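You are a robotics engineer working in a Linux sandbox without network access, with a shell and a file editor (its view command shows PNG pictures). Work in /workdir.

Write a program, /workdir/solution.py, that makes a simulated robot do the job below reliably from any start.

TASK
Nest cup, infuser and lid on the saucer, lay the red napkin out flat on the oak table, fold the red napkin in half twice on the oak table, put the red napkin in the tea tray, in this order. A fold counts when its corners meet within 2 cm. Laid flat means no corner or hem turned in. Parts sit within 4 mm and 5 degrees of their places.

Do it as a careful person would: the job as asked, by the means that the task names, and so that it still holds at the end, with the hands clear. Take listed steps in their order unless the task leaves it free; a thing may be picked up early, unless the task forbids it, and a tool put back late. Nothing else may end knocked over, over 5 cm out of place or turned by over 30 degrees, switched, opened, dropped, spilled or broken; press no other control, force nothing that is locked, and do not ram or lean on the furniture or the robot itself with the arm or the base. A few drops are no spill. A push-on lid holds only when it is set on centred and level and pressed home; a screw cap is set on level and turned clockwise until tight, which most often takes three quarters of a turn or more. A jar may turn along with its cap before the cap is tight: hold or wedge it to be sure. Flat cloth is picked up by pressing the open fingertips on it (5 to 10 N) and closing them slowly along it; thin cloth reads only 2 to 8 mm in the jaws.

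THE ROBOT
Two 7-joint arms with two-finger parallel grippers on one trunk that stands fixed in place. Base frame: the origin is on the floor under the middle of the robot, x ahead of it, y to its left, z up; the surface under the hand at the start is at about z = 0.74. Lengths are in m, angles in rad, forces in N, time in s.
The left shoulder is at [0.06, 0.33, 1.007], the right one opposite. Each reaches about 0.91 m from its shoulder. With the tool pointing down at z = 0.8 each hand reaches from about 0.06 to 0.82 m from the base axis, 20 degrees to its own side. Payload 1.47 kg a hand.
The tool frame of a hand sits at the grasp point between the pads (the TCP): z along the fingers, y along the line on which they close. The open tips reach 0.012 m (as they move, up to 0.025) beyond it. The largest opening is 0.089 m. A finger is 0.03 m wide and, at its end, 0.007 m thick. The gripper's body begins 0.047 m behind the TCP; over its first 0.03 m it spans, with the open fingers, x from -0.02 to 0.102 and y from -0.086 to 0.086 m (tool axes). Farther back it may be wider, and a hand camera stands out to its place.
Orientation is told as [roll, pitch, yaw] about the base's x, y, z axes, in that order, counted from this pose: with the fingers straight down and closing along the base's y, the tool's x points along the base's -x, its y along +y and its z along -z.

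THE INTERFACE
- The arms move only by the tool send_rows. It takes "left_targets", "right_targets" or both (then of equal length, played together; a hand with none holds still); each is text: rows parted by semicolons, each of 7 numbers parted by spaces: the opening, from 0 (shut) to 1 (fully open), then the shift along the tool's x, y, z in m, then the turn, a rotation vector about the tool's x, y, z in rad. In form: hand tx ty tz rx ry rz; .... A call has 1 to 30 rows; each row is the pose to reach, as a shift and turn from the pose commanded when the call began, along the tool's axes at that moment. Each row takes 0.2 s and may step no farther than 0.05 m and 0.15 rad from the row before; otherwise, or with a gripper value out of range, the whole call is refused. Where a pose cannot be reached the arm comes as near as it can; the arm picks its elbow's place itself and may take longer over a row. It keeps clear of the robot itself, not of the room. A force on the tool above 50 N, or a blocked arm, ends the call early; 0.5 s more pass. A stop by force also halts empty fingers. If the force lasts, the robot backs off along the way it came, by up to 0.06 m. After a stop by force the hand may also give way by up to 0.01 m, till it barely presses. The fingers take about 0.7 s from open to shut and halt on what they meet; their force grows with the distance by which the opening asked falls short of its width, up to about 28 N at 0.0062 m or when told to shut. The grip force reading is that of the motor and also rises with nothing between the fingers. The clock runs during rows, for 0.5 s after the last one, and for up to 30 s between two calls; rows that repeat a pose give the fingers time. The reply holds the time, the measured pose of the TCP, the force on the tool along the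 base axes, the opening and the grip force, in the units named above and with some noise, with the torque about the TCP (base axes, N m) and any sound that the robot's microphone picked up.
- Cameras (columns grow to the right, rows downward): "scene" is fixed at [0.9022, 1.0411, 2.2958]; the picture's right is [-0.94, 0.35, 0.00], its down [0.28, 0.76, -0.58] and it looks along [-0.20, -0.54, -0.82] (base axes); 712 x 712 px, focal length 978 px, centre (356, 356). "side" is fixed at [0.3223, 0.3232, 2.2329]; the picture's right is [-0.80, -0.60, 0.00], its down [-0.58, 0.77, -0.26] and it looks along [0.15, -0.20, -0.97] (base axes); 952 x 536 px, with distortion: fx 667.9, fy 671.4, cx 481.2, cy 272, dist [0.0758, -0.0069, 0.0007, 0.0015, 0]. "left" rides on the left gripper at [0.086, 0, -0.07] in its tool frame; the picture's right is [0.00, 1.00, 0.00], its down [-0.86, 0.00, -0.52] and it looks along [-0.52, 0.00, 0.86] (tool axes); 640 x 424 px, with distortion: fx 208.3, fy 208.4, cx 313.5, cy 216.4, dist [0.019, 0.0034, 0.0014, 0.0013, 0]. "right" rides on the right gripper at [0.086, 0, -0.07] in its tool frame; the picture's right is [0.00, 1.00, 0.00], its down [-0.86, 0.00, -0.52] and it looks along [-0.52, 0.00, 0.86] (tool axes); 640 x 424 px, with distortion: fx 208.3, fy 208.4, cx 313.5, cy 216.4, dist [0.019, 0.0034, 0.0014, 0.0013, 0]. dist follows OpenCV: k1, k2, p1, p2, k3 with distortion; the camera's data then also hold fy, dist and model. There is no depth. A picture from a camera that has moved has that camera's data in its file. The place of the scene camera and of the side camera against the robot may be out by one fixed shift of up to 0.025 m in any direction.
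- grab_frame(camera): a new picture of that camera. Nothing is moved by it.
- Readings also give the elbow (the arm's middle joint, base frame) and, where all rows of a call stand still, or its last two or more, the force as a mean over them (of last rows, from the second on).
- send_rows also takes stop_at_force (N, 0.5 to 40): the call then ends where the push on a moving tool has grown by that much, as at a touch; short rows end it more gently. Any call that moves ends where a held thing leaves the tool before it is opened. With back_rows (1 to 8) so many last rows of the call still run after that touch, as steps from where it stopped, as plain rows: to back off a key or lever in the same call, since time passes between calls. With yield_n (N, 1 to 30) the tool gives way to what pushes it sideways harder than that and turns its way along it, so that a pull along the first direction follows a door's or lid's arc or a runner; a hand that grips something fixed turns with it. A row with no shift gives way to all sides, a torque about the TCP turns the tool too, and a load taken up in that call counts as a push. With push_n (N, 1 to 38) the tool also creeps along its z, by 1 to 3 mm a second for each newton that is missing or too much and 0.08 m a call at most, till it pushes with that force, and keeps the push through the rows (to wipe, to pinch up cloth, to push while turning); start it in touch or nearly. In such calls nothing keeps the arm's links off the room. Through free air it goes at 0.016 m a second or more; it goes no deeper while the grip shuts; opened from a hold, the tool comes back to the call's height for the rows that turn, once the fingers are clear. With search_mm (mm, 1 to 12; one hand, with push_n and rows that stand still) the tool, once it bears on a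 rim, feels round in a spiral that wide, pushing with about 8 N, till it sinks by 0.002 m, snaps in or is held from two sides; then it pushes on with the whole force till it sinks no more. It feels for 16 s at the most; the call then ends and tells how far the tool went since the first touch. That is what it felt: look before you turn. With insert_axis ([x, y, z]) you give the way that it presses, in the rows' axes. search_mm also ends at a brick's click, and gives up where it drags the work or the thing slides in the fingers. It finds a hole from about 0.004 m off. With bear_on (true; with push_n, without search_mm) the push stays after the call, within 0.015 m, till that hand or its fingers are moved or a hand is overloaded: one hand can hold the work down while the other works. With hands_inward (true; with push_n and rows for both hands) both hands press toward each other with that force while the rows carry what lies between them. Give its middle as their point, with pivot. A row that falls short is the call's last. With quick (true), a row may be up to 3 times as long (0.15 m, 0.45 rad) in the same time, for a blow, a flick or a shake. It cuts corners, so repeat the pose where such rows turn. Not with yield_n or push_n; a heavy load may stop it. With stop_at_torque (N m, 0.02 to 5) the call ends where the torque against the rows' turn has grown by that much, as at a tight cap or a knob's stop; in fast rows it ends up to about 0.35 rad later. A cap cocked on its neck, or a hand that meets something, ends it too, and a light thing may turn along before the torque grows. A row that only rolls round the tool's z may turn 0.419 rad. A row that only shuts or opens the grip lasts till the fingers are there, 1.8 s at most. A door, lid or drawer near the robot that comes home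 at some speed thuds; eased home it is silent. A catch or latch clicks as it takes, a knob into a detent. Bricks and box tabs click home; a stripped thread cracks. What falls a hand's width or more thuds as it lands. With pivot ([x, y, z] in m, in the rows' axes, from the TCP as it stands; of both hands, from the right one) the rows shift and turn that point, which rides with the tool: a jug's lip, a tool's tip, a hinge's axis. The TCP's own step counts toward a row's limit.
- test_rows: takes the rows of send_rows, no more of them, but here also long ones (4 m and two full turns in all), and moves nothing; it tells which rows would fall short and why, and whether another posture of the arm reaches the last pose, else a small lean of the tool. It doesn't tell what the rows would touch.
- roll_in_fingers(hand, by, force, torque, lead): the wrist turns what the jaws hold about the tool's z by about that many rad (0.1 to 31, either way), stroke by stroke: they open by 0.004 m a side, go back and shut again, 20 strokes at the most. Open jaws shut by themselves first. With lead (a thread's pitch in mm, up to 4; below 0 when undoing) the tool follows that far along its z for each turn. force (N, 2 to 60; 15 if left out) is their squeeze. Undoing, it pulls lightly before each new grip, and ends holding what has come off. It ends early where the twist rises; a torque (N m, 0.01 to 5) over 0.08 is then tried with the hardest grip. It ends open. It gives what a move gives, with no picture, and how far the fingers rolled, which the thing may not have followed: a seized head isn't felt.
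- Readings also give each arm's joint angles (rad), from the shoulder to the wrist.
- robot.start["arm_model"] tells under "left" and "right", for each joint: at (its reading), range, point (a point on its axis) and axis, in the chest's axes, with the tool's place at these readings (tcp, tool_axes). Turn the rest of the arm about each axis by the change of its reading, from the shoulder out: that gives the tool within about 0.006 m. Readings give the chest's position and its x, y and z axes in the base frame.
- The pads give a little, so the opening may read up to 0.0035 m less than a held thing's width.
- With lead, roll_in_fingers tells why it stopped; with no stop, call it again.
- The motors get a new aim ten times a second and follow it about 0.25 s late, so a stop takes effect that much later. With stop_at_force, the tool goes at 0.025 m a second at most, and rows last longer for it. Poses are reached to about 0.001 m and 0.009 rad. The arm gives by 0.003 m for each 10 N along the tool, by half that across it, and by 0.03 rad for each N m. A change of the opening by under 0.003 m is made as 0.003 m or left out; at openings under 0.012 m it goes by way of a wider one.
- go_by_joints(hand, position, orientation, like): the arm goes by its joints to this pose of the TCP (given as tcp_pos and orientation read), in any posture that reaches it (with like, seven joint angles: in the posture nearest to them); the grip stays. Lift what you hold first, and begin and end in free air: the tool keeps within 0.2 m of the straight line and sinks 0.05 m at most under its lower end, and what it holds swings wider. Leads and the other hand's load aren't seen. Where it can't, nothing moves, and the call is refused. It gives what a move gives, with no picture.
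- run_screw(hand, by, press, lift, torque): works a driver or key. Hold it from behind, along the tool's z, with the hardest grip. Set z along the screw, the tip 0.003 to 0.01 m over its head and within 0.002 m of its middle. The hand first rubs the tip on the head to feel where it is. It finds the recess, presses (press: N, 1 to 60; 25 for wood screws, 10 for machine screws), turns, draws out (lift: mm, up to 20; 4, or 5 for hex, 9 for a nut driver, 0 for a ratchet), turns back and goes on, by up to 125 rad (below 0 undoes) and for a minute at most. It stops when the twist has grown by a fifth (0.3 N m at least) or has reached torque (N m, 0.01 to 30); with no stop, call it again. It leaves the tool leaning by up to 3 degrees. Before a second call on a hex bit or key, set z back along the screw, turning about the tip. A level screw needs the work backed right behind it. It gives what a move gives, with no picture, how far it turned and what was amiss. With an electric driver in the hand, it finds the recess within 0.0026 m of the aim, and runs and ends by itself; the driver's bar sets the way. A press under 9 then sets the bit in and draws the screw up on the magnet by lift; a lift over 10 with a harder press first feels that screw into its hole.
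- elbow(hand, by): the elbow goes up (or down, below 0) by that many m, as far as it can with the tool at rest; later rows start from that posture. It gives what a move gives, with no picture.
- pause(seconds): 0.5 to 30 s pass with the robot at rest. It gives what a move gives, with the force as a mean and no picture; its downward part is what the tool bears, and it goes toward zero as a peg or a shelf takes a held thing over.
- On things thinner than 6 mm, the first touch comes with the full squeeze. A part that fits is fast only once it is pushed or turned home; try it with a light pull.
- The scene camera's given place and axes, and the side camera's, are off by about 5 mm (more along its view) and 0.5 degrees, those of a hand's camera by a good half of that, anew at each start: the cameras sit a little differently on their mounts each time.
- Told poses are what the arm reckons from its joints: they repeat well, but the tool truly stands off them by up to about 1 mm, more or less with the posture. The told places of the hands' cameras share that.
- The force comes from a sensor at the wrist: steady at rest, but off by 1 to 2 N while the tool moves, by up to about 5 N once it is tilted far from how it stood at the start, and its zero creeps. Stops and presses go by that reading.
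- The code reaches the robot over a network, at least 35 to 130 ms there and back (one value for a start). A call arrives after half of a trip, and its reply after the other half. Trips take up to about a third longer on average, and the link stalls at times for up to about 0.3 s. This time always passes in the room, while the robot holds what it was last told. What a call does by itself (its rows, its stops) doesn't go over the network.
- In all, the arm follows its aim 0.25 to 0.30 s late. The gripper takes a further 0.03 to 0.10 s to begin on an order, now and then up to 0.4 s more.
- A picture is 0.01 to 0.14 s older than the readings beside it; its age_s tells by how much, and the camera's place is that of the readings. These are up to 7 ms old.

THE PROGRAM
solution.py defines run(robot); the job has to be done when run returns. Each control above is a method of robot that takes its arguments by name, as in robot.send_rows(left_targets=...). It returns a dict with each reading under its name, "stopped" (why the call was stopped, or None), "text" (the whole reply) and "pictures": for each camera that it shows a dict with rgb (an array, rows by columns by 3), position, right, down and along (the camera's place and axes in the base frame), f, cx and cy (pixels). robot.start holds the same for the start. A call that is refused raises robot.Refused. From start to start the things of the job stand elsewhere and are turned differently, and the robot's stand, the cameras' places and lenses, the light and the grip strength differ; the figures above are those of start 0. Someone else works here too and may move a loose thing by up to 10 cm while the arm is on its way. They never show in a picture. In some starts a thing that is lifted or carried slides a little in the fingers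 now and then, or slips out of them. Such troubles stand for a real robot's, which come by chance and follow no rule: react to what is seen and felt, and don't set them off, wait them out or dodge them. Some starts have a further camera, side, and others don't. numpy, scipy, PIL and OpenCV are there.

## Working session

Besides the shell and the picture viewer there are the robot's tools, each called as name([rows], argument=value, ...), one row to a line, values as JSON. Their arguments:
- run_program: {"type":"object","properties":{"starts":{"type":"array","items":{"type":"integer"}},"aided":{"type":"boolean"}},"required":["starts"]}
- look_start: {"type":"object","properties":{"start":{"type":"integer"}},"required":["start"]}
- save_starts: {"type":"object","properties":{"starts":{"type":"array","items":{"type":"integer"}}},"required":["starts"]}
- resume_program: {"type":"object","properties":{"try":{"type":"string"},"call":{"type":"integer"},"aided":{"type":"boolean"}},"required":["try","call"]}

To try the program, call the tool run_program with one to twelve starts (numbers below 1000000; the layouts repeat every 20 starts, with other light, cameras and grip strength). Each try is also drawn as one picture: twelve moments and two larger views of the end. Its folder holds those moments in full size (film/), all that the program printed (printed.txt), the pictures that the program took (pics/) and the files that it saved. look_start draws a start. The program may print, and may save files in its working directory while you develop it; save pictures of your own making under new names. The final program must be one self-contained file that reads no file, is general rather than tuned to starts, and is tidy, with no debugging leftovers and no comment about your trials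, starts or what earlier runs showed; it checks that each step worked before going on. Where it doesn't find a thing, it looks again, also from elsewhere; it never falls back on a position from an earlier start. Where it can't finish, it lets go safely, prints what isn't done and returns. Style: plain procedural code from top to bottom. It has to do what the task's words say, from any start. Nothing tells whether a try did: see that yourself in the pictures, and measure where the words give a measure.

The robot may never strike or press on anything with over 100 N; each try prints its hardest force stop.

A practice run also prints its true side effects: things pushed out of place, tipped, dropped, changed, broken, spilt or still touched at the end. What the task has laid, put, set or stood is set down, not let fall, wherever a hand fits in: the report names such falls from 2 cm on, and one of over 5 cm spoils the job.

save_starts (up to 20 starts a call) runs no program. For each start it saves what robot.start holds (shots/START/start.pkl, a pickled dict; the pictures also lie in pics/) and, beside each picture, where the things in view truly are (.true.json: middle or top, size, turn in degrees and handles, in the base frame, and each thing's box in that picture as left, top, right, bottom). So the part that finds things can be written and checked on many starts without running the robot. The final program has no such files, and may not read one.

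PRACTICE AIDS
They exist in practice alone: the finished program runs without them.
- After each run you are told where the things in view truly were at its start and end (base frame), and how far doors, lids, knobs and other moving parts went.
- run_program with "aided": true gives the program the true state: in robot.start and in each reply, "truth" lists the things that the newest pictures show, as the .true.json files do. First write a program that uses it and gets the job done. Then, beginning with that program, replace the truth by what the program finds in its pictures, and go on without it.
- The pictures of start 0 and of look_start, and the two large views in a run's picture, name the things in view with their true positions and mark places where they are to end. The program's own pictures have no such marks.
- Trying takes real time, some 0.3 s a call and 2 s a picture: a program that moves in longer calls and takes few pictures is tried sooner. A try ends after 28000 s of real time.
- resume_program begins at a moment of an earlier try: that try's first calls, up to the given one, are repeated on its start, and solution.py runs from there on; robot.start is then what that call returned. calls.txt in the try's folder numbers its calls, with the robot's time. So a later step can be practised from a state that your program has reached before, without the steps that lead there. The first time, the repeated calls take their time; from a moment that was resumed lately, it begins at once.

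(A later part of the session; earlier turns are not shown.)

```bash
cd /workdir && cat src/70_fold.py src/75_stow.py src/90_run.py src/dbg.py
```

```text
# ---------------------------------------------------------------- folding the napkin and putting it away

WIDE_PINCH = 0.88
# The right hand's x and y, the turn (degrees) and the height on the way that lays the doubled napkin lengthwise.
CURVE = [(0.19, 0, 0, 0.93), (0.19, 0, 0, 0.85), (0.27, 0, 5, 0.83), (0.33, 0.02, 25, 0.81), (0.35, 0.035, 50, 0.79),
         (0.352, 0.035, 75, 0.776), (0.352, 0.03, 75, 0.746), (0.36, 0, 75, 0.745)]
SLANT = 0.3
# The way still to go, the height and the roll of the hands as they lay the hanging halves down, and as they slip off the fold.
ROLLED = [(0.03, 0.17, 0.3), (0.17, 0.155, 0.65), (0.17, 0.125, 0.65), (0.125, 0.105, 0.65), (0.085, 0.085, 0.65), (0.05, 0.05, 0.65),
          (0.02, 0.014, 0.65), (0, 0.014, 0.65)]
ROLLED_OFF = [(-0.045, 0.014, 0.5), (-0.05, 0.06, 0.3), (0.02, 0.17, 0.0)]


def aim_pinches(view, grasps, opening):
    """The poses for pinches of the mapped napkin, after a close look that it is still there. None if it is not."""
    aims = {}
    for hand, grasp in grasps.items():
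        close = map_cloth(look(hand), grasp['xy'], 0.2) if hover(hand, grasp, HOVER * UP) else None
        shift, alike = shift_between(view, close, grasp['xy']) if close else (None, 0.0)
        if alike < 0.85 - 0.2 * S['doubts']:
            S['doubts'] = min(S['doubts'] + 1, 2)
            return None
        aims[hand] = (grasp['pose'][0] + at(shift, 0), grasp['pose'][1])
    S['held'] = {hand: dict(grasp, opening=opening) for hand, grasp in grasps.items()}
    S['released'], S['doubts'] = [], 0
    return aims


def first_fold(view, corners):
    """Lifts the flat napkin by the middles of two hems, so that its halves hang together, and lays it down double."""
    mark_top()  # dbg
    ends = {'left': corners[[2, 3]].mean(0), 'right': corners[[0, 1]].mean(0)}
    across = unit(heading(ends['left'] - ends['right']))
    grasps = pinch_pair(*([way for way in pinches(hand, ends[hand] - OUTWARD[hand] * 0.015 * across, across) if np.sin(way['yaw']) < 0]
                          for hand in HANDS))
    side = min(max(S['tray side'] + 0.07, 0.07), S['edge'] - 0.335)
    places = lambda steps: {hand: [(*(np.array([x, side + y]) + span * unit(np.radians(90 - turn))), z, np.radians(-90 - turn))
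                                   for x, y, turn, z in steps] for hand, span in zip(HANDS, (0.302, 0))}
    aims = grasps and aim_pinches(view, grasps, PINCH)
    if aims:
        press(aims, PINCH)
    if aims and pinch(HANDS):
        for hand in HANDS:
            S['held'][hand]['flap'] = 1
        if (lead({hand: [(*fingertips(hand)[:2], 0.92, grasp['yaw'])] for hand, grasp in grasps.items()})
                and lead(places(CURVE[:1]), hold=2) and lead(places(CURVE[1:-2]))):
            lead(places(CURVE[-2:]), step=0.008)
        S['napkin'] = np.array([0.48, side + 0.09])
    put_down()


def is_strip(view):
    """Whether the napkin lies as its first fold should leave it: half as wide as long, with nothing standing out."""
    _, along, size = oblong(view)
    log('   strip?', size, 'fill %.3f' % (view['area'] / size.prod()), 'turn %.0f' % np.degrees(heading(along * np.sign(along[0]))), pairs(tc()), [round(t['match'], 2) for t in view['tips']])  # dbg
    return (0.325 < size[0] < 0.352 and 0.16 < size[1] < 0.182 and view['area'] > 0.92 * size.prod()
            and abs(along[0]) > 0.75)


def midline(view):
    """The middles of the strip's long edges, half way between its ends."""
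    middle, along, _ = oblong(view)
    along = along * np.sign(along[0])
    across = along[::-1] * [-1, 1]
    a, s = np.array([along, across]) @ (view['outline'] - middle).T
    ends = lambda side: np.mean([np.median(a[(end * a > 0.13) & (abs(s - side * 0.05) < 0.022)]) for end in (-1, 1)])
    edge = lambda side: np.median(s[(abs(a) < 0.03) & (side * s > 0)])
    return {hand: middle + ends(side) * along + edge(side) * across for hand, side in OUTWARD.items()}


def pinch_midline(view):
    """Pinches both layers of the strip at the middles of its crease and its hems. True if the hands hold them evenly."""
    edges = midline(view)
    across = unit(heading(edges['left'] - edges['right']))
    S['frame'] = (edges['left'] + edges['right']) / 2, across[::-1] * [1, -1], across; note('start')  # dbg
    spots = {'left': edges['left'] - S.get('hem', 0.005) * across, 'right': edges['right'] + 0.018 * across}
    grasps = pinch_pair(*([way for way in pinches(hand, spots[hand], across) if OUTWARD[hand] * unit(way['yaw']) @ across < 0 < way['tilt']]
                          for hand in HANDS))
    aims = grasps and aim_pinches(view, grasps, WIDE_PINCH)
    if not aims:
        return False
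    if S.get('seed'):
        press(aims, S['seed'])
        play({hand: [(pos(hand), axes(hand), g) for g in [*np.linspace(S['seed'], 0.1, 6), *S.get('squeeze', [])]] for hand in HANDS}, push_n=7)
        look('left'); look('right')  # dbg
        play({hand: [(pos(hand) + 0.004 * UP, axes(hand), 0.1), (pos(hand) + 0.006 * UP, axes(hand), 0.3)] for hand in HANDS})
    press(aims, S.get('wide', WIDE_PINCH))
    if S.get('seed'): note('seeded'); look('left'); look('right')  # dbg
    held = pinch(HANDS)
    note('pinch'); look('left'); look('right')  # dbg
    return held


def grip_deeper():
    """Raises the pinched ridge to a tent, and each hand in turn takes it farther down."""
    lead({hand: [(*fingertips(hand)[:2], TABLE + 0.04, yaw_of(hand))] for hand in HANDS}, step=0.01)
    for hand in ('right', 'left'):
        p, R = pos(hand), axes(hand)
        play({hand: [(p, R, 0.45)] + [(p - 0.016 * UP, R, g) for g in (0.45, 0.45, 0.25, 0.1, 0, 0)]})
    note('deeper'); look('left')  # dbg
    return all(holds(hand) for hand in HANDS)


def rolled_poses(end, slant, span, steps):
    """The hands' poses in a stroke toward the robot that ends with the right fingertips at end."""
    poses = {hand: [] for hand in HANDS}
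    for hand, aside in zip(HANDS, (span, 0)):
        yaw = slant - OUTWARD[hand] * np.pi / 2
        for behind, z, roll in steps:
            R = tool(yaw, 0.05 * unit(yaw) + roll * unit(slant))
            poses[hand].append((at(end + behind * unit(slant) + aside * unit(slant + np.pi / 2), TABLE + z) - R @ [0.014, 0, TIP], R))
    return poses


def plan_rolled_lay(span):
    """The end and the slant of the stroke that keep best clear of the tray, the tea things and the arms' limits."""
    def merit(plan):
        end, slant = plan
        poses = rolled_poses(end, slant, span, ROLLED + ROLLED_OFF)['right']
        tray = min(tray_room(end + behind * unit(slant)) for behind in np.arange(-0.06, 0.2, 0.03))
        fits = all(in_reach('right', p, R, 0.003) and tea_room(p, R) > 0 for p, R in poses)
        return fits + 10 * min(tray, 0.055) - 0.5 * np.linalg.norm(end - [0.5, 0.05]) - 0.1 * abs(slant - SLANT)

    return max(((np.array([x, y]), slant) for x in (0.46, 0.48, 0.5, 0.52) for y in np.arange(0.05, 0.25, 0.01) for slant in (0.15, 0.3, 0.45)), key=merit)


def lay_rolled():
    """Lets the halves hang, and lays them down with the hands rolled, so that the layers bend little and keep their lengths."""
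    span = np.linalg.norm(fingertips('left') - fingertips('right')) + 0.001
    end, slant = plan_rolled_lay(span)
    log('   rolled', end, slant, span)  # dbg
    if (lead({hand: [(*fingertips(hand)[:2], TABLE + 0.16, yaw_of(hand))] for hand in HANDS}, step=0.02)
            and travel(rolled_poses(end, slant, span, ROLLED[:2]), step=0.025, hold=3)):
        S['frame'] = end, -unit(slant), unit(slant + np.pi / 2); note('hang'); look('left')  # dbg
        if travel(rolled_poses(end, slant, span, ROLLED[2:]), step=0.012):
            note('down'); look('left')  # dbg
            grip(HANDS, 0.25)
            travel(rolled_poses(end, slant, span, ROLLED_OFF[:-1]), step=0.008)
            look('left')  # dbg
            travel(rolled_poses(end, slant, span, ROLLED_OFF[-1:]))
            S['held'] = {}
    S['fold side'] = -unit(slant)
    S['napkin'] = end + 0.05 * unit(slant) + 0.07 * unit(slant + np.pi / 2)


def second_fold(view):
    """Lifts the strip by its midline, so that its halves hang together, and lays them down."""
    if pinch_midline(view) and (not S.get('regrip') or grip_deeper()):
        lay_rolled()
    put_down()
    note('end')  # dbg


def is_packet(view):
    """Whether the napkin lies as a square of a quarter of its size, with nothing standing out."""
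    _, along, size = oblong(view)
    log('RES packet?', size, 'fill %.3f' % (view['area'] / size.prod()), pairs(tc()), [round(t['match'], 2) for t in view['tips']])  # dbg
    return 0.16 < size[1] and size[0] < 0.183 and view['area'] > 0.92 * size.prod()

# ---------------------------------------------------------------- putting the napkin in the tray

SWEEP = 0.97
# The way ahead and the height of a stroke that sets the hanging hems on the ground and lays the layers down after them.
LAY = [(-0.17, 0.25), (-0.17, 0.11), (-0.135, 0.092), (-0.095, 0.072), (-0.06, 0.05), (-0.035, 0.028), (-0.03, 0.008), (0, 0.005)]


def plan_carry(view):
    """The pinch that sweeps up the last fold, and the way along the tray in which it is laid down."""
    middle, along, _ = oblong(view)
    outward = max((unit(heading(along) + k * np.pi / 2) for k in range(4)), key=lambda way: way @ S['fold side'])
    across = outward[::-1] * [-1, 1]
    a, s = np.array([outward, across]) @ (view['outline'] - middle).T
    spot = middle + (a[abs(s) < 0.02].max() - 0.004 - SWEEP * WIDEST / 2) * outward
    S['frame'] = middle, -outward, -across; note('carry')  # dbg
    free = S['tray way'] * np.sign((S['tray'] - S['stack']) @ S['tray way'])
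    ways = []
    for hand in HANDS:
        for way, goal in ((free, S['tray'] + 0.15 * free), (-free, S['tray'])):
            turn = wrap(heading(way) - heading(outward))
            ways += [dict(grasp, hand=hand, way=way, goal=goal, turn=turn) for grasp in pinches(hand, spot, across, 0.05 * abs(turn) + 0.5 * (hand == 'left'), goal, turn)]
    return min(ways, key=lambda way: way['cost'], default=None)


def roll_out(hand, xy, way, yaw):
    """Draws the napkin along under the open fingertips, so that the edge that the pinch has tucked under rolls out behind it."""
    yaw = min((yaw + np.pi / 2, yaw - np.pi / 2), key=lambda y: abs(wrist_turn(hand, xy, y))
              - 30 * min(0.03, *(tea_room(at(xy + d * way, 0.77), tool(y)) for d in (0, 0.06))))
    p, R = tips_at(hand, at(xy, TRAY_FLOOR), yaw)
    move(hand, p + 0.05 * UP, R=R, opening=0.7)
    move(hand, p - 0.002 * UP, step=0.01)
    play({hand: [(pos(hand) + at(d * way, 0), R, 0.7) for d in [0] * 4 + list(np.linspace(0, 0.06, 8))]}, push_n=7)
    move(hand, pos(hand) + 0.04 * UP, step=0.02)


def carry_to_tray(view):
    """Lifts the folded napkin by all four layers at its last fold and lays it in the free part of the tray. True if it got there."""
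    grasp = plan_carry(view)
    if grasp is None:
        return False
    hand, way, goal, yaw = grasp['hand'], grasp['way'], grasp['goal'], grasp['yaw'] + grasp['turn']
    log('   carry', hand, way, goal, round(grasp['cost'], 2), grasp['yaw'], grasp['tilt'], grasp['turn'])  # dbg
    if hand == 'right':
        park('left')
    places = lambda steps: {hand: [(*(goal + ahead * way), TRAY_FLOOR + z, yaw) for ahead, z in steps]}
    aims = aim_pinches(view, {hand: grasp}, SWEEP)
    if aims:
        press(aims, SWEEP)
    if not (aims and pinch([hand], -SWEEP * WIDEST / 2 * S['fold side'])):
        put_down()
        return False
    note('pinch'); look(hand)  # dbg
    lifted = [(*(fingertips(hand)[:2] - 0.03 * S['fold side']), z, grasp['yaw']) for z in (TABLE + 0.1, TRAY_FLOOR + LAY[0][1])]
    if not (lead({hand: lifted}) and lead(places(LAY[:2]), hold=2) and holds(hand)):
        put_down()
        return False
    S['frame'] = goal, -way, way[::-1] * [1, -1]; note('hang'); look(hand)  # dbg
    lead(places(LAY[2:-2]), step=0.02)
    lead(places(LAY[-2:]), step=0.008)
    note('down')  # dbg
    p, R = pos(hand), axes(hand)
    for rows in (((0.005, 0, 0.3), (0.015, 0, 0.6)), ((0.015, 0.02, 0.7), (0.015, 0.045, 0.7))):
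        play({hand: [(p + at(ahead * way, z), R, g) for ahead, z, g in rows]})
    S['held'] = {}
    look(hand)  # dbg
    roll_out(hand, goal - 0.04 * way, -way, yaw)
    note('end'); look(hand)  # dbg
    lift_off([hand])
    park(hand)
    S['napkin'] = goal - 0.075 * way
    return True
# ---------------------------------------------------------------- the job

def begin(robot):
    S.update(robot=robot, reply=robot.start, opening={}, shift={}, tilt={}, held={}, released=[], tried=[], unturned=False, doubts=0)
    for hand in HANDS:
        S['opening'][hand] = min(1.0, gap(hand) / WIDEST)
        S['shift'][hand] = np.zeros(3)
        S['tilt'][hand] = 0.0

import time, pickle
T0 = time.time()
np.set_printoptions(precision=4, suppress=True, linewidth=220)
def log(*a):
    with open('log.txt', 'a') as f:
        print('%6.1f %4.0f' % (S['reply']['time'], time.time() - T0), *a, file=f)
def save(hand, pic):
    S['n'] = S.get('n', 0) + 1
    with open('shots.txt', 'a') as f:
        print(S['n'], hand, S['reply']['time'], *S['shift'][hand], file=f)
def truth(name, cam='scene'):
    for t in S['robot'].grab_frame(camera=cam).get('truth', []):
        if name in t['name'] and 'centre' in t: return t
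def true_log(name, cam, tag=''):
    if 'truth' not in S['robot'].start: return
    t = truth(name, cam)
    if t: log('   TRUE', tag, name, {k: v for k, v in t.items() if k in ('centre', 'tilt', 'foot_top_z', 'own_corners', 'lies_open', 'top_z')})
    return t

def show(v, text=''):
    t = true_log('napkin', 'scene')
    im = np.uint8(np.clip(v['top'] - 8, 0, 255))[::-1, ::-1].copy(); n = im.shape[0]
    P = lambda p: (int(round(n - 1 - (p[1] - v['corner'][1]) / RES)), int(round(n - 1 - (p[0] - v['corner'][0]) / RES)))
    for p in v['outline'][::3]: im[P(p)[1], P(p)[0]] = (0, 0, 255)
    for p in (t['own_corners'] if t else ()): cv2.circle(im, P(p), 6, (0, 255, 255), 2)
    for k in v.get('tips', ()):
        cv2.line(im, P(k['at']), P(k['at'] + 0.02 * k['in']), (0, 255, 0) if k['match'] > 0.75 else (255, 0, 255) if 'known' in k else (0, 0, 0), 2)
        q = P(k['at'] - 0.018 * k['in']); cv2.putText(im, '%d' % (k['match'] * 100), (q[0] - 12, q[1] + 5), 0, 0.6, (0, 0, 0), 2)
    c = P((v['outline'].min(0) + v['outline'].max(0)) / 2); h = 220
    im = np.pad(im, ((h, h), (h, h), (0, 0)))[c[1]:c[1] + 2 * h, c[0]:c[0] + 2 * h].copy()
    S['v'] = S.get('v', 0) + 1
    cv2.putText(im, '%d t%.0f A%.2f %s %s' % (S['v'], S['reply']['time'], v['area'] / SIDE ** 2, t and t['lies_open'], text), (3, 432), 0, 0.7, (255, 255, 255), 2)
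    cv2.imwrite('v%02d.jpg' % S['v'], im[:, :, ::-1])
import os
def ticket(name):
    for k in range(100):
        try:
            os.mkdir('/tmp/tk_%s_%d' % (name, k)); return k
        except FileExistsError: pass
def setup(robot, edge=0.54, lane=0.25, stack=(0.49, -0.45), tray=(0.481, -0.357, 23)):
    begin(robot); S.update(edge=edge, lane=lane, stack=np.array(stack), tray=np.array(tray[:2])); S['tray way'] = unit(np.radians(tray[2]))
    for h in HANDS:
        if gap(h) < 0.012: S['opening'][h] = 0.0
def tc(cam='scene'):
    return np.array(truth('napkin', cam)['own_corners'])

import traceback
def guarded(f, *a):
    try:
        return f(*a)
    except Failed as e:
        print('FAILED', e); log('FAILED', e)
    except Exception as e:
        print('CRASH', repr(e)[:100]); log(traceback.format_exc())

FILM = []
def snap(hands, tag):
    if not S.get('snap'): return
    for hand in hands:
        pic = S['robot'].grab_frame(camera=hand)['pictures'][hand]
        u, v = project(pic, (pos(hand) + axes(hand) @ [0.014, 0, TIP])[None])[0][0].astype(int)
        im = pic['rgb'][max(v - 70, 0):v + 40, u - 90:u + 90, ::-1].copy()
        cv2.putText(im, '%s %s %.0f' % (hand[0], tag, S['reply']['time']), (2, 10), 0, 0.35, (255, 255, 255), 1)
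        FILM.append(im); cv2.imwrite('f%03d_%s.png' % (len(FILM), tag), im)

def pairs(c):
    d = np.linalg.norm(c[:, None] - c, axis=-1)
    return np.round(1000 * np.sort(d[np.triu_indices(4, 1)]))
def note(tag, seen=None):
    if 'truth' not in S['robot'].start: return
    middle, along, across = S['frame']
    loc = lambda p: np.round(1000 * (np.asarray(p)[..., :2] - middle) @ np.array([along, across]).T).astype(int)
    c = tc()
    if tag == 'start' and 'top' in S:
        T, B = (k[np.argsort(c[k, :2] @ along)] for k in (S['top'][:2], S['top'][2:])); S['order'] = [B[0], T[0], T[1], B[1]]
    elif tag == 'start' or 'order' not in S: S['order'] = np.argsort(c[:, :2] @ along + np.sign((c[:, :2] - middle) @ along) * 10 + c[:, 2] * 20)
    c = c[S['order']]
    log('RES', tag, 'a', loc(c)[:, 0], 's', loc(c)[:, 1], 'z', np.round(1000 * (c[:, 2] - TABLE)).astype(int), 'max', int(pairs(c)[-1]),
        *([None if seen[h] is None else loc(seen[h]) for h in HANDS] if seen else ['tip', loc(fingertips('left')), gap('left'), gap('right')]))
def mark_top():
    if 'truth' in S['robot'].start: S['top'] = np.argsort(tc()[:, 0])
```

```bash
cd /workdir && cat src/20_cam.py src/25_survey.py src/30_see_tea.py src/35_see_cloth.py
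```

```text
# ---------------------------------------------------------------- cameras

def project(pic, pts):
    """Pixels of points given in the base frame, and their depth."""
    d = np.asarray(pts, float) - pic['position']
    z = d @ pic['along']
    zs = np.maximum(z, 1e-3)
    x, y = d @ pic['right'] / zs, d @ pic['down'] / zs
    k1, k2, p1, p2, k3 = pic.get('dist', np.zeros(5))
    r2 = np.minimum(x * x + y * y, 9.0)
    k = 1 + r2 * (k1 + r2 * (k2 + r2 * k3))
    u = (x * k + 2 * p1 * x * y + p2 * (r2 + 2 * x * x)) * pic['f'] + pic['cx']
    v = (y * k + p1 * (r2 + 2 * y * y) + 2 * p2 * x * y) * pic.get('fy', pic['f']) + pic['cy']
    return np.stack([u, v], -1), z


def topview(pic, corner, size, res, z, image=None):
    """The picture as a map of the level plane at z: rows run along x, columns along y."""
    X, Y = np.meshgrid(corner[0] + res * np.arange(size[0]), corner[1] + res * np.arange(size[1]), indexing='ij')
    uv, depth = project(pic, np.stack([X, Y, np.full_like(X, z)], -1))
    uv = uv.astype(np.float32)
    uv[depth < 0.01] = -10
    return cv2.remap(pic['rgb'] if image is None else image, uv[..., 0], uv[..., 1], cv2.INTER_LINEAR)
# ---------------------------------------------------------------- seeing the table and the tray

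def find_tray(pic):
    """The tray, a dark rectangle on the light table: its middle, its long direction and how well it shows."""
    res, corner = 0.005, np.array([0.10, -0.85])
    top = topview(pic, corner, (190, 250), res, TRAY_FLOOR + 0.01)[..., 0].astype(np.float32)
    seen = cv2.erode(np.uint8(top > 0), np.ones((7, 7)))
    light = cv2.GaussianBlur(np.log(top + 10), (0, 0), 1.2)
    rise = [cv2.Sobel(light, cv2.CV_32F, *order) / 8 * seen for order in ((0, 1), (1, 0))]
    i, j = np.mgrid[-56:57, -56:57] * res
    best = (0.0, None, 0.0)
    for angle in np.radians(np.arange(0, 180, 1.5)):
        score = 0
        for way, (length, width) in ((unit(angle), TRAY_SIZE), (unit(angle + np.pi / 2), TRAY_SIZE[::-1])):
            u, v = i * way[0] + j * way[1], j * way[0] - i * way[1]
            k = np.sign(u) * np.exp(-0.5 * ((np.abs(u) - length / 2) / 0.004) ** 2) * (np.abs(v) < width / 2 - 0.015)
            slope = np.tanh((rise[0] * way[0] + rise[1] * way[1]) / 0.12)
            score = score + cv2.filter2D(np.float32(slope), -1, np.float32(k / np.abs(k).sum() / 2))
        if score.max() > best[0]:
            best = (score.max(), corner + res * np.array(np.unravel_index(score.argmax(), score.shape)), angle)
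    return best[1], best[2], best[0]


def find_left_edge(pic):
    """y of the table's left edge: the first change of colour that runs all along the table. None if there is none."""
    res, corner = 0.002, np.array([0.42, 0.24])
    top = cv2.GaussianBlur(topview(pic, corner, (180, 230), res, TABLE).astype(np.float32), (0, 0), 1)
    change = np.abs(top[:, 4:] - top[:, :-4]).sum(-1) / (top[:, :-4].sum(-1) + 30)
    line = np.percentile(change, 40, axis=0)
    if line.max() < 0.10:
        return None
    first = np.argmax(line > 0.10)
    return corner[1] + res * (first + line[first:first + 4].argmax() + 2)

# ---------------------------------------------------------------- seeing the tea things

# For each round thing: its circles as (radius, height over its foot).
CIRCLES = {
    'saucer': [(0.055, 0.012), (0.023, 0.012)],
    'cup': [(0.0282, 0.075), (0.024, 0.075)],
    'infuser': [(0.0282, 0.063), (0.0218, 0.063)],
    'lid': [(0.0287, 0.011), (0.008, 0.031)],
}


def edge_field(top, res):
    """Direction of the edges in a top view, as a doubled angle of length up to 1."""
    smooth = cv2.GaussianBlur(top.astype(np.float32), (0, 0), 0.8)
    g = cv2.Sobel(smooth, cv2.CV_32F, 0, 1) / 8 + 1j * cv2.Sobel(smooth, cv2.CV_32F, 1, 0) / 8
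    floor = 0.02 * (smooth.sum(-1) / 3 + 30) * (res / 0.001) ** 0.5
    return (g * g).sum(-1) / ((np.abs(g) ** 2).sum(-1) + 3 * floor ** 2)


def spread(image, radius, res, width, turns=0):
    """Mean of an image over a ring round each pixel, weighted by the ring's direction if turns is 2."""
    n = int((radius + 2 * width) / res) + 1
    i, j = np.mgrid[-n:n + 1, -n:n + 1] * res
    w = np.exp(-0.5 * ((np.hypot(i, j) - radius) / width) ** 2)
    k = w * np.exp(1j * turns * np.arctan2(j, i)) / w.sum()
    out = cv2.filter2D(np.float32(image.real), -1, np.float32(k.real))
    return out + cv2.filter2D(np.float32(image.imag), -1, np.float32(k.imag)) if turns else out


def find_round(pic, name, around, reach, foot, res, by_colour=True):
    """Middle (x, y) of a tea thing that stands at the height foot, and how well it shows (0 to 1)."""
    n = int(2 * (reach + 0.07) / res) + 1
    corner = np.asarray(around[:2]) - (n - 1) / 2 * res
    score = np.zeros((n, n), np.float32)
    for (radius, height), share in zip(CIRCLES[name], (0.7, 0.3) if name in ('saucer', 'lid') else (0.5, 0.5)):
        top = topview(pic, corner, (n, n), res, foot + height)
        score += share * spread(edge_field(top, res), radius, res, max(0.0007, 0.6 * res), 2)
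    top = topview(pic, corner, (n, n), res, foot + CIRCLES[name][0][1]).astype(np.float32) + 4
    green = (top[..., 1] - top[..., 0]) / (top[..., 1] + top[..., 0])
    blue = top[..., 2] / top.max(-1)
    light = top.sum(-1) / 3
    ring = lambda image, radius: spread(image, radius, res, 0.002)
    if name == 'saucer':
        fits = (ring(blue, 0.042) > 0.6) & (ring(light, 0.042) > 1.25 * ring(light, 0.064))
    elif name == 'infuser':
        fits = (ring(blue, 0.022) > 0.66) & (ring(green, 0.022) < 0.025)
    else:
        hollow = ring(light, 0.018) < 0.8 * ring(light, 0.0265)
        fits = (ring(green, 0.022) > 0.02) & (hollow if name == 'cup' else ~hollow)
    i, j = np.mgrid[:n, :n] - (n - 1) / 2
    best = np.where((fits | (not by_colour)) & (np.hypot(i, j) * res <= reach), score, 0)
    i, j = np.unravel_index(best.argmax(), best.shape)
    if best[i, j] <= 0:
        return np.asarray(around[:2], float), 0.0
    near = np.maximum(score[i - 2:i + 3, j - 2:j + 3] - 0.8 * score[i, j], 0)
    shift = (np.mgrid[-2:3, -2:3] * near).sum((1, 2)) / near.sum()
    return corner + (np.array([i, j]) + shift) * res, float(score[i, j])


FINGERTIP = np.array([0.0142, 0.0482, 0.0115])


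def camera_shift(pic, p, R):
    """How far a hand's camera sits off its told place (tool axes), from the open fingertips over the bare table."""
    tips = [p + R @ (FINGERTIP * [1, side, 1]) for side in (-1, 1)]
    grey = pic['rgb'][..., 0].astype(np.float32)
    seen = []
    for u, v in project(pic, tips)[0].round().astype(int):
        patch = cv2.resize(grey[v - 25:v + 26, u - 35:u + 36], None, fx=5, fy=5, interpolation=cv2.INTER_CUBIC)
        dark = patch < (np.percentile(patch, 5) + np.median(patch[:25])) / 2
        _, label = cv2.connectedComponents(np.uint8(dark))
        if not label[-1].any():
            return None
        dark = label == np.bincount(label[-1][label[-1] > 0]).argmax()
        row = np.argmax(dark.sum(1) > 25)
        if row < 10 or row > 200 or not 45 < dark[row + 15].sum() < 115:
            return None
        seen.append([u - 35 + (np.nonzero(dark[row + 15])[0].mean() + 0.5) / 5 - 0.5, v - 25 + row / 5 - 0.5])
    miss = lambda t: (project(dict(pic, position=pic['position'] + R @ t), tips)[0] - seen).ravel()
    fit = least_squares(miss, np.zeros(3), x_scale=0.001)
    return fit.x if np.abs(fit.fun).max() < 1.5 and np.linalg.norm(fit.x) < 0.015 else None
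# ---------------------------------------------------------------- seeing the napkin

RES = 0.001
PERIOD = 0.0298
SLIVER = 0.0035
TRUE_CORNER = 0.8


def disc(radius):
    n = 2 * int(round(radius / RES)) + 1
    return cv2.getStructuringElement(cv2.MORPH_ELLIPSE, (n, n))


def local_mean(values, where, width):
    small = lambda image: cv2.GaussianBlur(cv2.resize(np.float32(image), None, fx=0.125, fy=0.125, interpolation=cv2.INTER_AREA), (0, 0), width / RES / 8)
    mean = (small(values * where) + 1e-4 * np.median(values[where])) / (small(where) + 1e-4)
    return cv2.resize(mean, values.shape[::-1])


def map_cloth(pic, middle, reach, z=TABLE + 0.001):
    """A map of the table round middle with the napkin's outline, or None if the napkin is not there."""
    n = int(2 * reach / RES) // 8 * 8
    corner = np.asarray(middle[:2]) - reach
    free = np.zeros(pic['rgb'].shape[:2], np.uint8)
    free[2:int(pic['cy']) + 28, 2:-2] = 1
    seen = topview(pic, corner, (n, n), RES, z, free) > 0
    top = cv2.GaussianBlur(topview(pic, corner, (n, n), RES, z).astype(np.float32), (0, 0), 1) + 8
    redness, yellowness = np.log(top[..., 0] / top[..., 1]), np.log(top[..., 1] / top[..., 2])
    table = seen & (corner[1] + RES * np.arange(n) < S['edge'] + 0.004)
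    if table.sum() < 5000:
        return None
    dye = redness - yellowness
    plain, strongest = np.percentile(dye[table], [10, 99.7])
    red = cv2.morphologyEx(np.uint8(table & (dye > plain + np.clip(0.65 * (strongest - plain), 0.42, 0.65))), cv2.MORPH_OPEN, disc(0.002))
    count, label, stats, _ = cv2.connectedComponentsWithStats(cv2.dilate(red, disc(0.02)))
    if red.sum() < 300:
        return None
    red &= label == 1 + stats[1:, cv2.CC_STAT_AREA].argmax()
    away = cv2.distanceTransform(1 - red, cv2.DIST_L2, 3) * RES
    core = cv2.morphologyEx(red, cv2.MORPH_CLOSE, disc(0.012)) > 0
    ring, pale = table & (away > 0.03) & (away < 0.08), core & (away > 0.003)
    if ring.sum() < 300 or pale.sum() < 100:
        return None
    low, high = local_mean(yellowness, pale, 0.05), local_mean(yellowness, ring, 0.03)
    cover = np.clip(np.maximum((high - yellowness) / np.maximum(high - low, 0.08),
                               (dye - local_mean(dye, ring, 0.03)) / 1.0), 0, 1) * table * (away < 0.032)
    mask = cv2.morphologyEx(np.uint8((cover > 0.5) | (cv2.erode(np.uint8(core), disc(0.003)) > 0)), cv2.MORPH_OPEN, disc(0.002))
    outline = max(cv2.findContours(mask, cv2.RETR_EXTERNAL, cv2.CHAIN_APPROX_NONE)[0], key=cv2.contourArea)
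    mask = cv2.drawContours(mask * 0, [outline], 0, 1, -1)
    outline = corner + RES * outline[:, 0, ::-1]
    if np.sum(outline[:, 0] * np.roll(outline[:, 1], -1) - outline[:, 1] * np.roll(outline[:, 0], -1)) < 0:
        outline = outline[::-1]
    return {'corner': corner, 'mask': np.float32(mask), 'seen': np.float32(seen), 'outline': outline, 'red': np.clip(redness, -1, 1.5),
            'area': mask.sum() * RES ** 2, 'middle': corner + RES * np.argwhere(mask).mean(0),
            'whole': bool(seen[cv2.dilate(mask, disc(0.006)) > 0].all()), 'top': top}


def sample(view, layer, pts):
    ij = np.float32((pts - view['corner']) / RES).reshape(-1, pts.shape[-2], 2)
    return cv2.remap(view[layer], ij[..., 1], ij[..., 0], cv2.INTER_LINEAR).reshape(pts.shape[:-1])


def fit_corner(view, tip, inward):
    """Fits a corner of the napkin, hems and checks, near a tip of the outline: place, way in, kind and match."""
    steps = np.arange(0.0015, 0.046, 0.003)
    u, v = (g.ravel() for g in np.meshgrid(steps, steps))
    weight = np.exp(-(u + v) / 0.05)
    stripe = lambda t: np.tanh(2 * np.sin(2 * np.pi * (t - SLIVER) / PERIOD))
    patterns = np.array([(a * stripe(u) + 1.6) * (b * stripe(v) + 1.6) for a, b in ((1, 1), (1, -1), (-1, -1), (-1, 1))])
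    patterns -= np.average(patterns, 1, weight)[:, None]
    patterns *= weight / np.sqrt((patterns ** 2) @ weight)[:, None]
    rim = np.arange(0.004, 0.036, 0.004)
    inner = np.array([np.r_[rim, rim * 0 + 0.0035], np.r_[rim * 0 + 0.0035, rim]])
    outer = np.array([np.r_[rim - 0.004, rim * 0 - 0.004, -0.003], np.r_[rim * 0 - 0.004, rim - 0.004, -0.003]])
    shifts = np.stack(np.meshgrid(*[np.arange(-0.0075, 0.008, 0.0015)] * 2), -1).reshape(-1, 1, 2)
    best = {'match': -1}
    for way in heading(inward) + np.radians(np.arange(-24, 25, 4)):
        hems = np.array([unit(way - np.pi / 4), unit(way + np.pi / 4)])
        red = sample(view, 'red', tip + shifts + np.c_[u, v] @ hems)
        red -= np.average(red, 1, weight)[:, None]
        likeness = red @ patterns.T / np.sqrt((red ** 2) @ weight + 1e-3)[:, None]
        shape = sample(view, 'mask', tip + shifts + inner.T @ hems).mean(1) - sample(view, 'mask', tip + shifts + outer.T @ hems).mean(1)
        match = likeness * np.clip(shape, 0, 1)[:, None]
        i, kind = np.unravel_index(match.argmax(), match.shape)
        if match[i, kind] > best['match']:
            best = {'at': tip + shifts[i, 0], 'in': unit(way), 'kind': int(kind), 'match': float(match[i, kind])}
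    return best


def weave(view, xy):
    """The direction of the checks round a place, up to quarter turns."""
    steps = np.arange(-0.021, 0.022, 0.002)
    pts = xy + np.stack(np.meshgrid(steps, steps, indexing='ij'), -1)
    gx, gy = np.gradient(sample(view, 'red', pts))
    slope = (gx + 1j * gy) * cv2.erode(sample(view, 'mask', pts), np.ones((5, 5)))
    return np.angle((slope ** 4 / (np.abs(slope) ** 2 + 1e-6)).sum()) / 4


def find_tips(view):
    """The tips of the outline. A tip's match is high where it is a true corner that lies flat."""
    outline = view['outline']
    length = np.r_[0, np.cumsum(np.linalg.norm(np.diff(outline, axis=0, append=outline[:1]), axis=1))]
    along = np.arange(0, length[-1], 0.002)
    pts = np.stack([np.interp(along, length[:-1], outline[:, k], period=length[-1]) for k in (0, 1)], -1)
    ahead, behind = (sum(np.roll(pts, -side * k, 0) - pts for k in range(4, 16)) for side in (1, -1))
    angle = (heading(behind.T) - heading(ahead.T)) % (2 * np.pi)
    tips = []
    for i in np.argsort(angle):
        if angle[i] > 2.4 or len(tips) > 11:
            break
        near = np.arange(i - 8, i + 9) % len(pts)
        if angle[i] <= angle[near].min() and sample(view, 'seen', pts[i] + 0.006 * unit(np.arange(6)).T).min() > 0.5:
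            inward = unit(heading(ahead[i]) + angle[i] / 2)
            tip = fit_corner(view, pts[i], inward)
            if tip['match'] < TRUE_CORNER:
                tip.update({'at': pts[i], 'in': inward})
            if all(np.linalg.norm(tip['at'] - other['at']) > 0.012 for other in tips):
                tips.append(dict(tip, angle=angle[i], weave=weave(view, pts[i] + 0.03 * inward)))
    return tips



def oblong(view):
    """The least rectangle round the napkin: its middle, the way of its long side, and its size."""
    middle, size, angle = cv2.minAreaRect(np.float32(view['outline']))
    return np.array(middle), unit(np.radians(angle) + (size[0] < size[1]) * np.pi / 2), np.sort(size)[::-1]


def shift_between(view, close, xy):
    """How far a close map shows the checks round xy from where an earlier map has them, and how alike the maps are (0 to 1)."""
    grid = lambda reach, step: np.stack(np.meshgrid(*[np.arange(-reach, reach + step / 2, step)] * 2), -1).reshape(-1, 2)
    patch = xy + grid(0.05, 0.0025)
    patch = patch[(sample(view, 'mask', patch) > 0.5) & (sample(close, 'seen', patch) > 0.5)]
    shifts = grid(0.009, 0.001)
    if len(patch) < 100:
        return np.zeros(2), 0.0
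    likeness = np.nan_to_num(np.corrcoef(sample(view, 'red', patch), sample(close, 'red', patch + shifts[:, None]))[0, 1:])
    shift = shifts[likeness.argmax()] * (likeness.max() > 0.6)
    around = xy + grid(0.18, 0.004)
    around = around[sample(close, 'seen', around + shift) > 0.5]
    before, now = sample(view, 'mask', around), sample(close, 'mask', around + shift)
    log('   shift', shift * 1000, 'likeness %.2f overlap %.2f' % (likeness.max(), np.minimum(before, now).sum() / np.maximum(before, now).sum()))  # dbg
    return shift, min(likeness.max() + 0.25, np.minimum(before, now).sum() / np.maximum(before, now).sum())
```

```bash
cd /workdir && cat src/50_survey.py src/55_tea.py; cat tools/b.sh; ls tools exp | head -100; nproc
```

```text
# ---------------------------------------------------------------- looking round

PARK = {'left': np.array([0.42, 0.46, 1.10]), 'right': np.array([0.45, -0.36, 1.10])}
TRAY_VIEWS = [(0.58, -0.25, 1.10), (0.60, -0.08, 1.06), (0.60, -0.42, 1.06), (0.45, -0.25, 1.06)]


def go(hand, p, R):
    """Goes to a pose through free air, by the joints if it is far or turned much."""
    turn = Rotation.from_matrix(axes(hand).T @ R).magnitude()
    if (turn > 0.8 or np.linalg.norm(p - pos(hand)) > 0.25) and min(p[2], pos(hand)[2]) > 0.9 and jump(hand, p, R):
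        return True
    return move(hand, p, R=R)


def park(hand):
    if pos(hand)[2] < 0.95:
        move(hand, at(pos(hand), 0.96))
    jump(hand, PARK[hand], tool()) or move(hand, PARK[hand], R=tool())


def calibrate(hand, poses):
    """Measures where the hand's camera truly sits, from its own fingertips in front of the light table."""
    brightest = 0
    for p, R in poses:
        go(hand, p, R)
        pic = look(hand)
        brightest = np.maximum(brightest, pic['rgb'])
        shift = camera_shift(dict(pic, rgb=brightest), pos(hand), axes(hand))
        log('shift', hand, shift)  # dbg
        if shift is not None:
            S['shift'][hand] = shift
            return


def survey():
    """Finds the tray and the free strip of table beside it."""
    grip(HANDS, 1.0)
    if pos('right')[1] < -0.4:
        move('right', PARK['right'])
    park('left')
    calibrate('right', [(np.array([x, y, 0.98]), tool(np.pi / 2)) for x, y in ((0.58, 0.02), (0.62, 0.04), (0.55, 0.0))])
    for view in TRAY_VIEWS:
        go('right', np.array(view), tool())
        middle, angle, score = find_tray(look('right'))
        if score > 0.5:
            break
    else:
        raise Failed('the tea tray is not found')
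    S['tray'], S['tray way'] = middle, unit(angle)
    for x, y in ((0.60, 0.36), (0.62, 0.48), (0.58, 0.28)):
        go('left', np.array([x, y, 1.08]), tool())
        S['edge'] = find_left_edge(look('left'))
        if S['edge']:
            break
    else:
        raise Failed("the table's edge is not found")
    calibrate('left', [(np.array([x, S['edge'] - dy, 0.91]), tool()) for x, dy in ((0.52, 0.2), (0.6, 0.19), (0.55, 0.23))])
    park('left')
    log('tray', middle, np.degrees(angle), score, 'edge', S['edge'])  # dbg

# ---------------------------------------------------------------- nesting the tea things

HEIGHT = {'saucer': 0.012, 'cup': 0.075, 'infuser': 0.063, 'lid': 0.031}
BASE = {'cup': 'saucer', 'infuser': 'cup', 'lid': 'infuser'}
NESTED_FOOT = {'saucer': TRAY_FLOOR, 'cup': 0.7497, 'infuser': 0.7726, 'lid': 0.8287}
# For each thing: the width that is gripped, the opening to come with, and the fingertips' height over its foot.
GRASP = {'cup': (0.057, 0.9, 0.050), 'infuser': (0.057, 0.9, 0.054), 'lid': (0.017, 0.5, 0.021)}


def find_in_tray(name):
    """Looks over the tray, from one place after another, till the thing shows standing. Its middle, or None."""
    for view in TRAY_VIEWS:
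        go('right', np.array(view), tool())
        pic = look('right')
        S['places'] = {other: find_round(pic, other, S['tray'], 0.36, TRAY_FLOOR, 0.002) for other in HEIGHT}
        log('find', name, S['places'][name])  # dbg
        if S['places'][name][1] > 0.45:
            return S['places'][name][0]


def find_near(pic, name, xy, foot, reach, least=0.3):
    """A thing's middle from close by, or None."""
    xy, score = find_round(pic, name, xy, reach, foot, 0.0015)
    if score > 0.3:
        xy, score = find_round(pic, name, xy, 0.005, foot, 0.0006)
    log('   near', name, xy, '%.2f' % score)  # dbg
    return xy if score > least else None


def free_yaw(name, xy):
    """The hand's turn that leaves the open fingers the most room."""
    others = [p for other, (p, score) in S['places'].items()
              if other not in (name, 'saucer') and score > 0.45 and np.linalg.norm(p - xy) > 0.04]

    def merit(yaw):
        fingers = [xy + side * 0.045 * unit(yaw + np.pi / 2) for side in (-1, 1)]
        room = min([np.linalg.norm(f - p) for f in fingers for p in others] + [0.08])
        return room - 0.005 * abs(yaw - np.pi)

    return max(np.pi + np.linspace(-1.4, 1.4, 15), key=merit)


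def pick(name, xy, foot):
    """Grips a tea thing from above and lifts it a little. True if it is in the hand."""
    width, opening, tips = GRASP[name]
    yaw = free_yaw(name, xy)
    R, z = tool(yaw), foot + tips + tip_reach(width / WIDEST)
    hover = max(foot + HEIGHT[name], TRAY_FLOOR + HEIGHT['cup']) + 0.05
    go('right', at(xy, max(hover, 0.93)), R)
    move('right', at(xy + 0.02 * unit(yaw), hover), opening=opening)
    for _ in range(4):
        seen = find_near(look('right'), name, xy, foot, 0.13)
        if seen is None:
            return False
        moved, xy = np.linalg.norm(seen - xy), seen
        if moved < 0.012:
            break
        move('right', at(xy + 0.02 * unit(yaw), hover))
    move('right', at(xy, hover), at(xy, foot + HEIGHT[name] + 0.04))
    clear = move('right', at(xy, z), step=0.005, stop_at_force=4)
    seen = find_near(look('right'), name, xy, foot, 0.03) if clear else None
    if seen is None or np.linalg.norm(seen - xy) > 0.008:
        move('right', at(xy, hover))
        return False
    if np.linalg.norm(seen - xy) > 0.001:
        move('right', at(seen, z))
    touch = width / WIDEST
    grip(['right'], touch + 0.1, touch + 0.04, touch - 0.02, 0.0)
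    log('gripped', name, gap('right'))  # dbg
    if abs(gap('right') - width) < 0.007 and move('right', pos('right') + 0.02 * UP, step=0.01):
        return True
    grip(['right'], opening)
    move('right', at(pos('right'), hover))
    return False


def find_held(pic, name, held):
    """Where the held thing's foot is, counted from the TCP. It may have slid from where it was taken to be."""
    tries = [(*find_round(pic, name, pos('right'), 0.006, (pos('right') + held)[2] + dz, 0.0008, False), dz) for dz in np.arange(-0.012, 0.0041, 0.001)]
    xy, score, dz = max(tries, key=lambda t: t[1])
    log('   held', name, (xy - pos('right')[:2]) * 1000, 'dz %.0f' % (dz * 1000), '%.2f' % score)  # dbg
    return at(xy - pos('right')[:2], held[2] + dz) if score > 0.35 else held


def carry_low(name, held, goal):
    """Carries the held thing to a place, no higher than it must to clear the tray's rim and the other things."""
    things = [(p, TRAY_FLOOR + HEIGHT[other]) for other, (p, score) in S['places'].items() if other != name and score > 0.45]
    things.append((S['stack'], NESTED_FOOT[BASE[name]] + HEIGHT[BASE[name]]))
    clear = lambda xy: max([TRAY_FLOOR + 0.016] + [top for p, top in things if np.linalg.norm(p - xy) < 0.09]) + 0.016
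    way = np.linspace(pos('right')[:2], goal, int(np.linalg.norm(goal - pos('right')[:2]) / 0.018) + 2)
    move('right', *(at(xy, clear(xy) - held[2]) for xy in way), step=0.02)
    return gap('right') > GRASP[name][0] - 0.007


def let_go(name):
    touch = GRASP[name][0] / WIDEST
    grip(['right'], touch - 0.02, touch + 0.04, touch + 0.1, GRASP[name][1])
    move('right', pos('right') + 0.05 * UP, step=0.015)


def set_on(name, correction, home):
    """Sets the held thing on its base and lets go. If it does not go on, it is stood back at home."""
    base, (width, _, tips) = BASE[name], GRASP[name]
    held = -(tips + tip_reach(width / WIDEST)) * UP
    rim = NESTED_FOOT[base] + HEIGHT[base]
    back = -axes('right')[:2, 0] * 0.055
    for _ in range(4):
        if not carry_low(name, held, S['stack'] + back):
            return
        pic = look('right')
        seen = find_near(pic, base, S['stack'], NESTED_FOOT[base], 0.13)
        if seen is None:
            move('right', pos('right') + 0.08 * UP)
            seen = find_near(look('right'), base, S['stack'], NESTED_FOOT[base], 0.13)
        if seen is None:
            continue
        moved, S['stack'] = np.linalg.norm(seen - S['stack']), seen
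        if moved < 0.012:
            held = find_held(pic, name, held)
            move('right', at(S['stack'] + correction, rim + 0.012) - held, step=0.012)
            move('right', at(S['stack'] + correction, NESTED_FOOT[name] - 0.014) - held, step=0.004, stop_at_force=4)
            log('down', name, 'high %.4f' % ((pos('right') + held)[2] - NESTED_FOOT[name]), S['reply']['right_wrist_force'], gap('right'))  # dbg
            if (pos('right') + held)[2] < NESTED_FOOT[name] + 0.006:
                return let_go(name)
            break
    if carry_low(name, held, home):
        move('right', at(home, TRAY_FLOOR - 0.014) - held, step=0.004, stop_at_force=4)
        let_go(name)


def nest(name):
    """Puts a tea thing on its base, and looks from above whether it sits centred."""
    xy, foot, correction = find_in_tray(name), TRAY_FLOOR, np.zeros(2)
    home = xy
    for _ in range(8):
        if xy is None:
            raise Failed('the %s is not found standing' % name)
        if pick(name, xy, foot):
            set_on(name, correction, home)
        move('right', at(pos('right'), 0.93), at(S['stack'] - axes('right')[:2, 0] * 0.06, 0.93), opening=1.0)
        xy, foot = find_near(look('right'), name, S['stack'], NESTED_FOOT[name], 0.012, 0.7), NESTED_FOOT[name]
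        if xy is None:
            xy, foot = find_in_tray(name), TRAY_FLOOR
        elif np.linalg.norm(xy - S['stack']) > 0.0026:
            correction = correction + 0.7 * (S['stack'] - xy)
        else:
            return
    raise Failed('the %s does not sit centred on the %s' % (name, BASE[name]))


def nest_tea():
    S['stack'] = find_in_tray('saucer')
    if S['stack'] is None:
        raise Failed('the saucer is not found')
    for name in BASE:
        nest(name)
    park('right')

#!/bin/bash
# build: all of src plus the given experiment files
cd /workdir; tools/mk.sh src/[0-9]*.py src/dbg.py "$@"
exp:
c1.py
c2.py
c3.py
c4.py
c5.py
c6.py
c7.py
c8.py
d1.py
e1.py
e2.py
e3.py
e4.py
e5.py
e6.py
e7.py
e8.py
f1.py
f2.py
f3.py
f4.py
f5.py
f6.py
f7.py
f8.py
f9.py
film.py
g1.py
g2.py
g3.py
g4.py
h1.py
h2.py
h3.py
h4.py
h5.py
hem.py
k1.py
k10.py
k11.py
k12.py
k13.py
k14.py
k15.py
k16.py
k17.py
k18.py
k19.py
k2.py
k20.py
k21.py
k3.py
k4.py
k5.py
k6.py
k7.py
k8.py
k9.py
m1.py
m10.py
m11.py
m12.py
m13.py
m14.py
m2.py
m3.py
m4.py
m5.py
m6.py
m7.py
m8.py
m9.py
n1.py
n2.py
old70_fold.py
p1.py
p2.py
p3.py
p4.py
pageturn70_fold.py
peek.py
regrip70_fold.py
ridge2_70_fold.py
ridge70_fold.py
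simul70_fold.py
su.py
su16.py
su2.py
su4.py
su6.py
t1.py
util.py
vertical70_fold.py
w1.py
w2.py

tools:
at.py
b.sh
2
```

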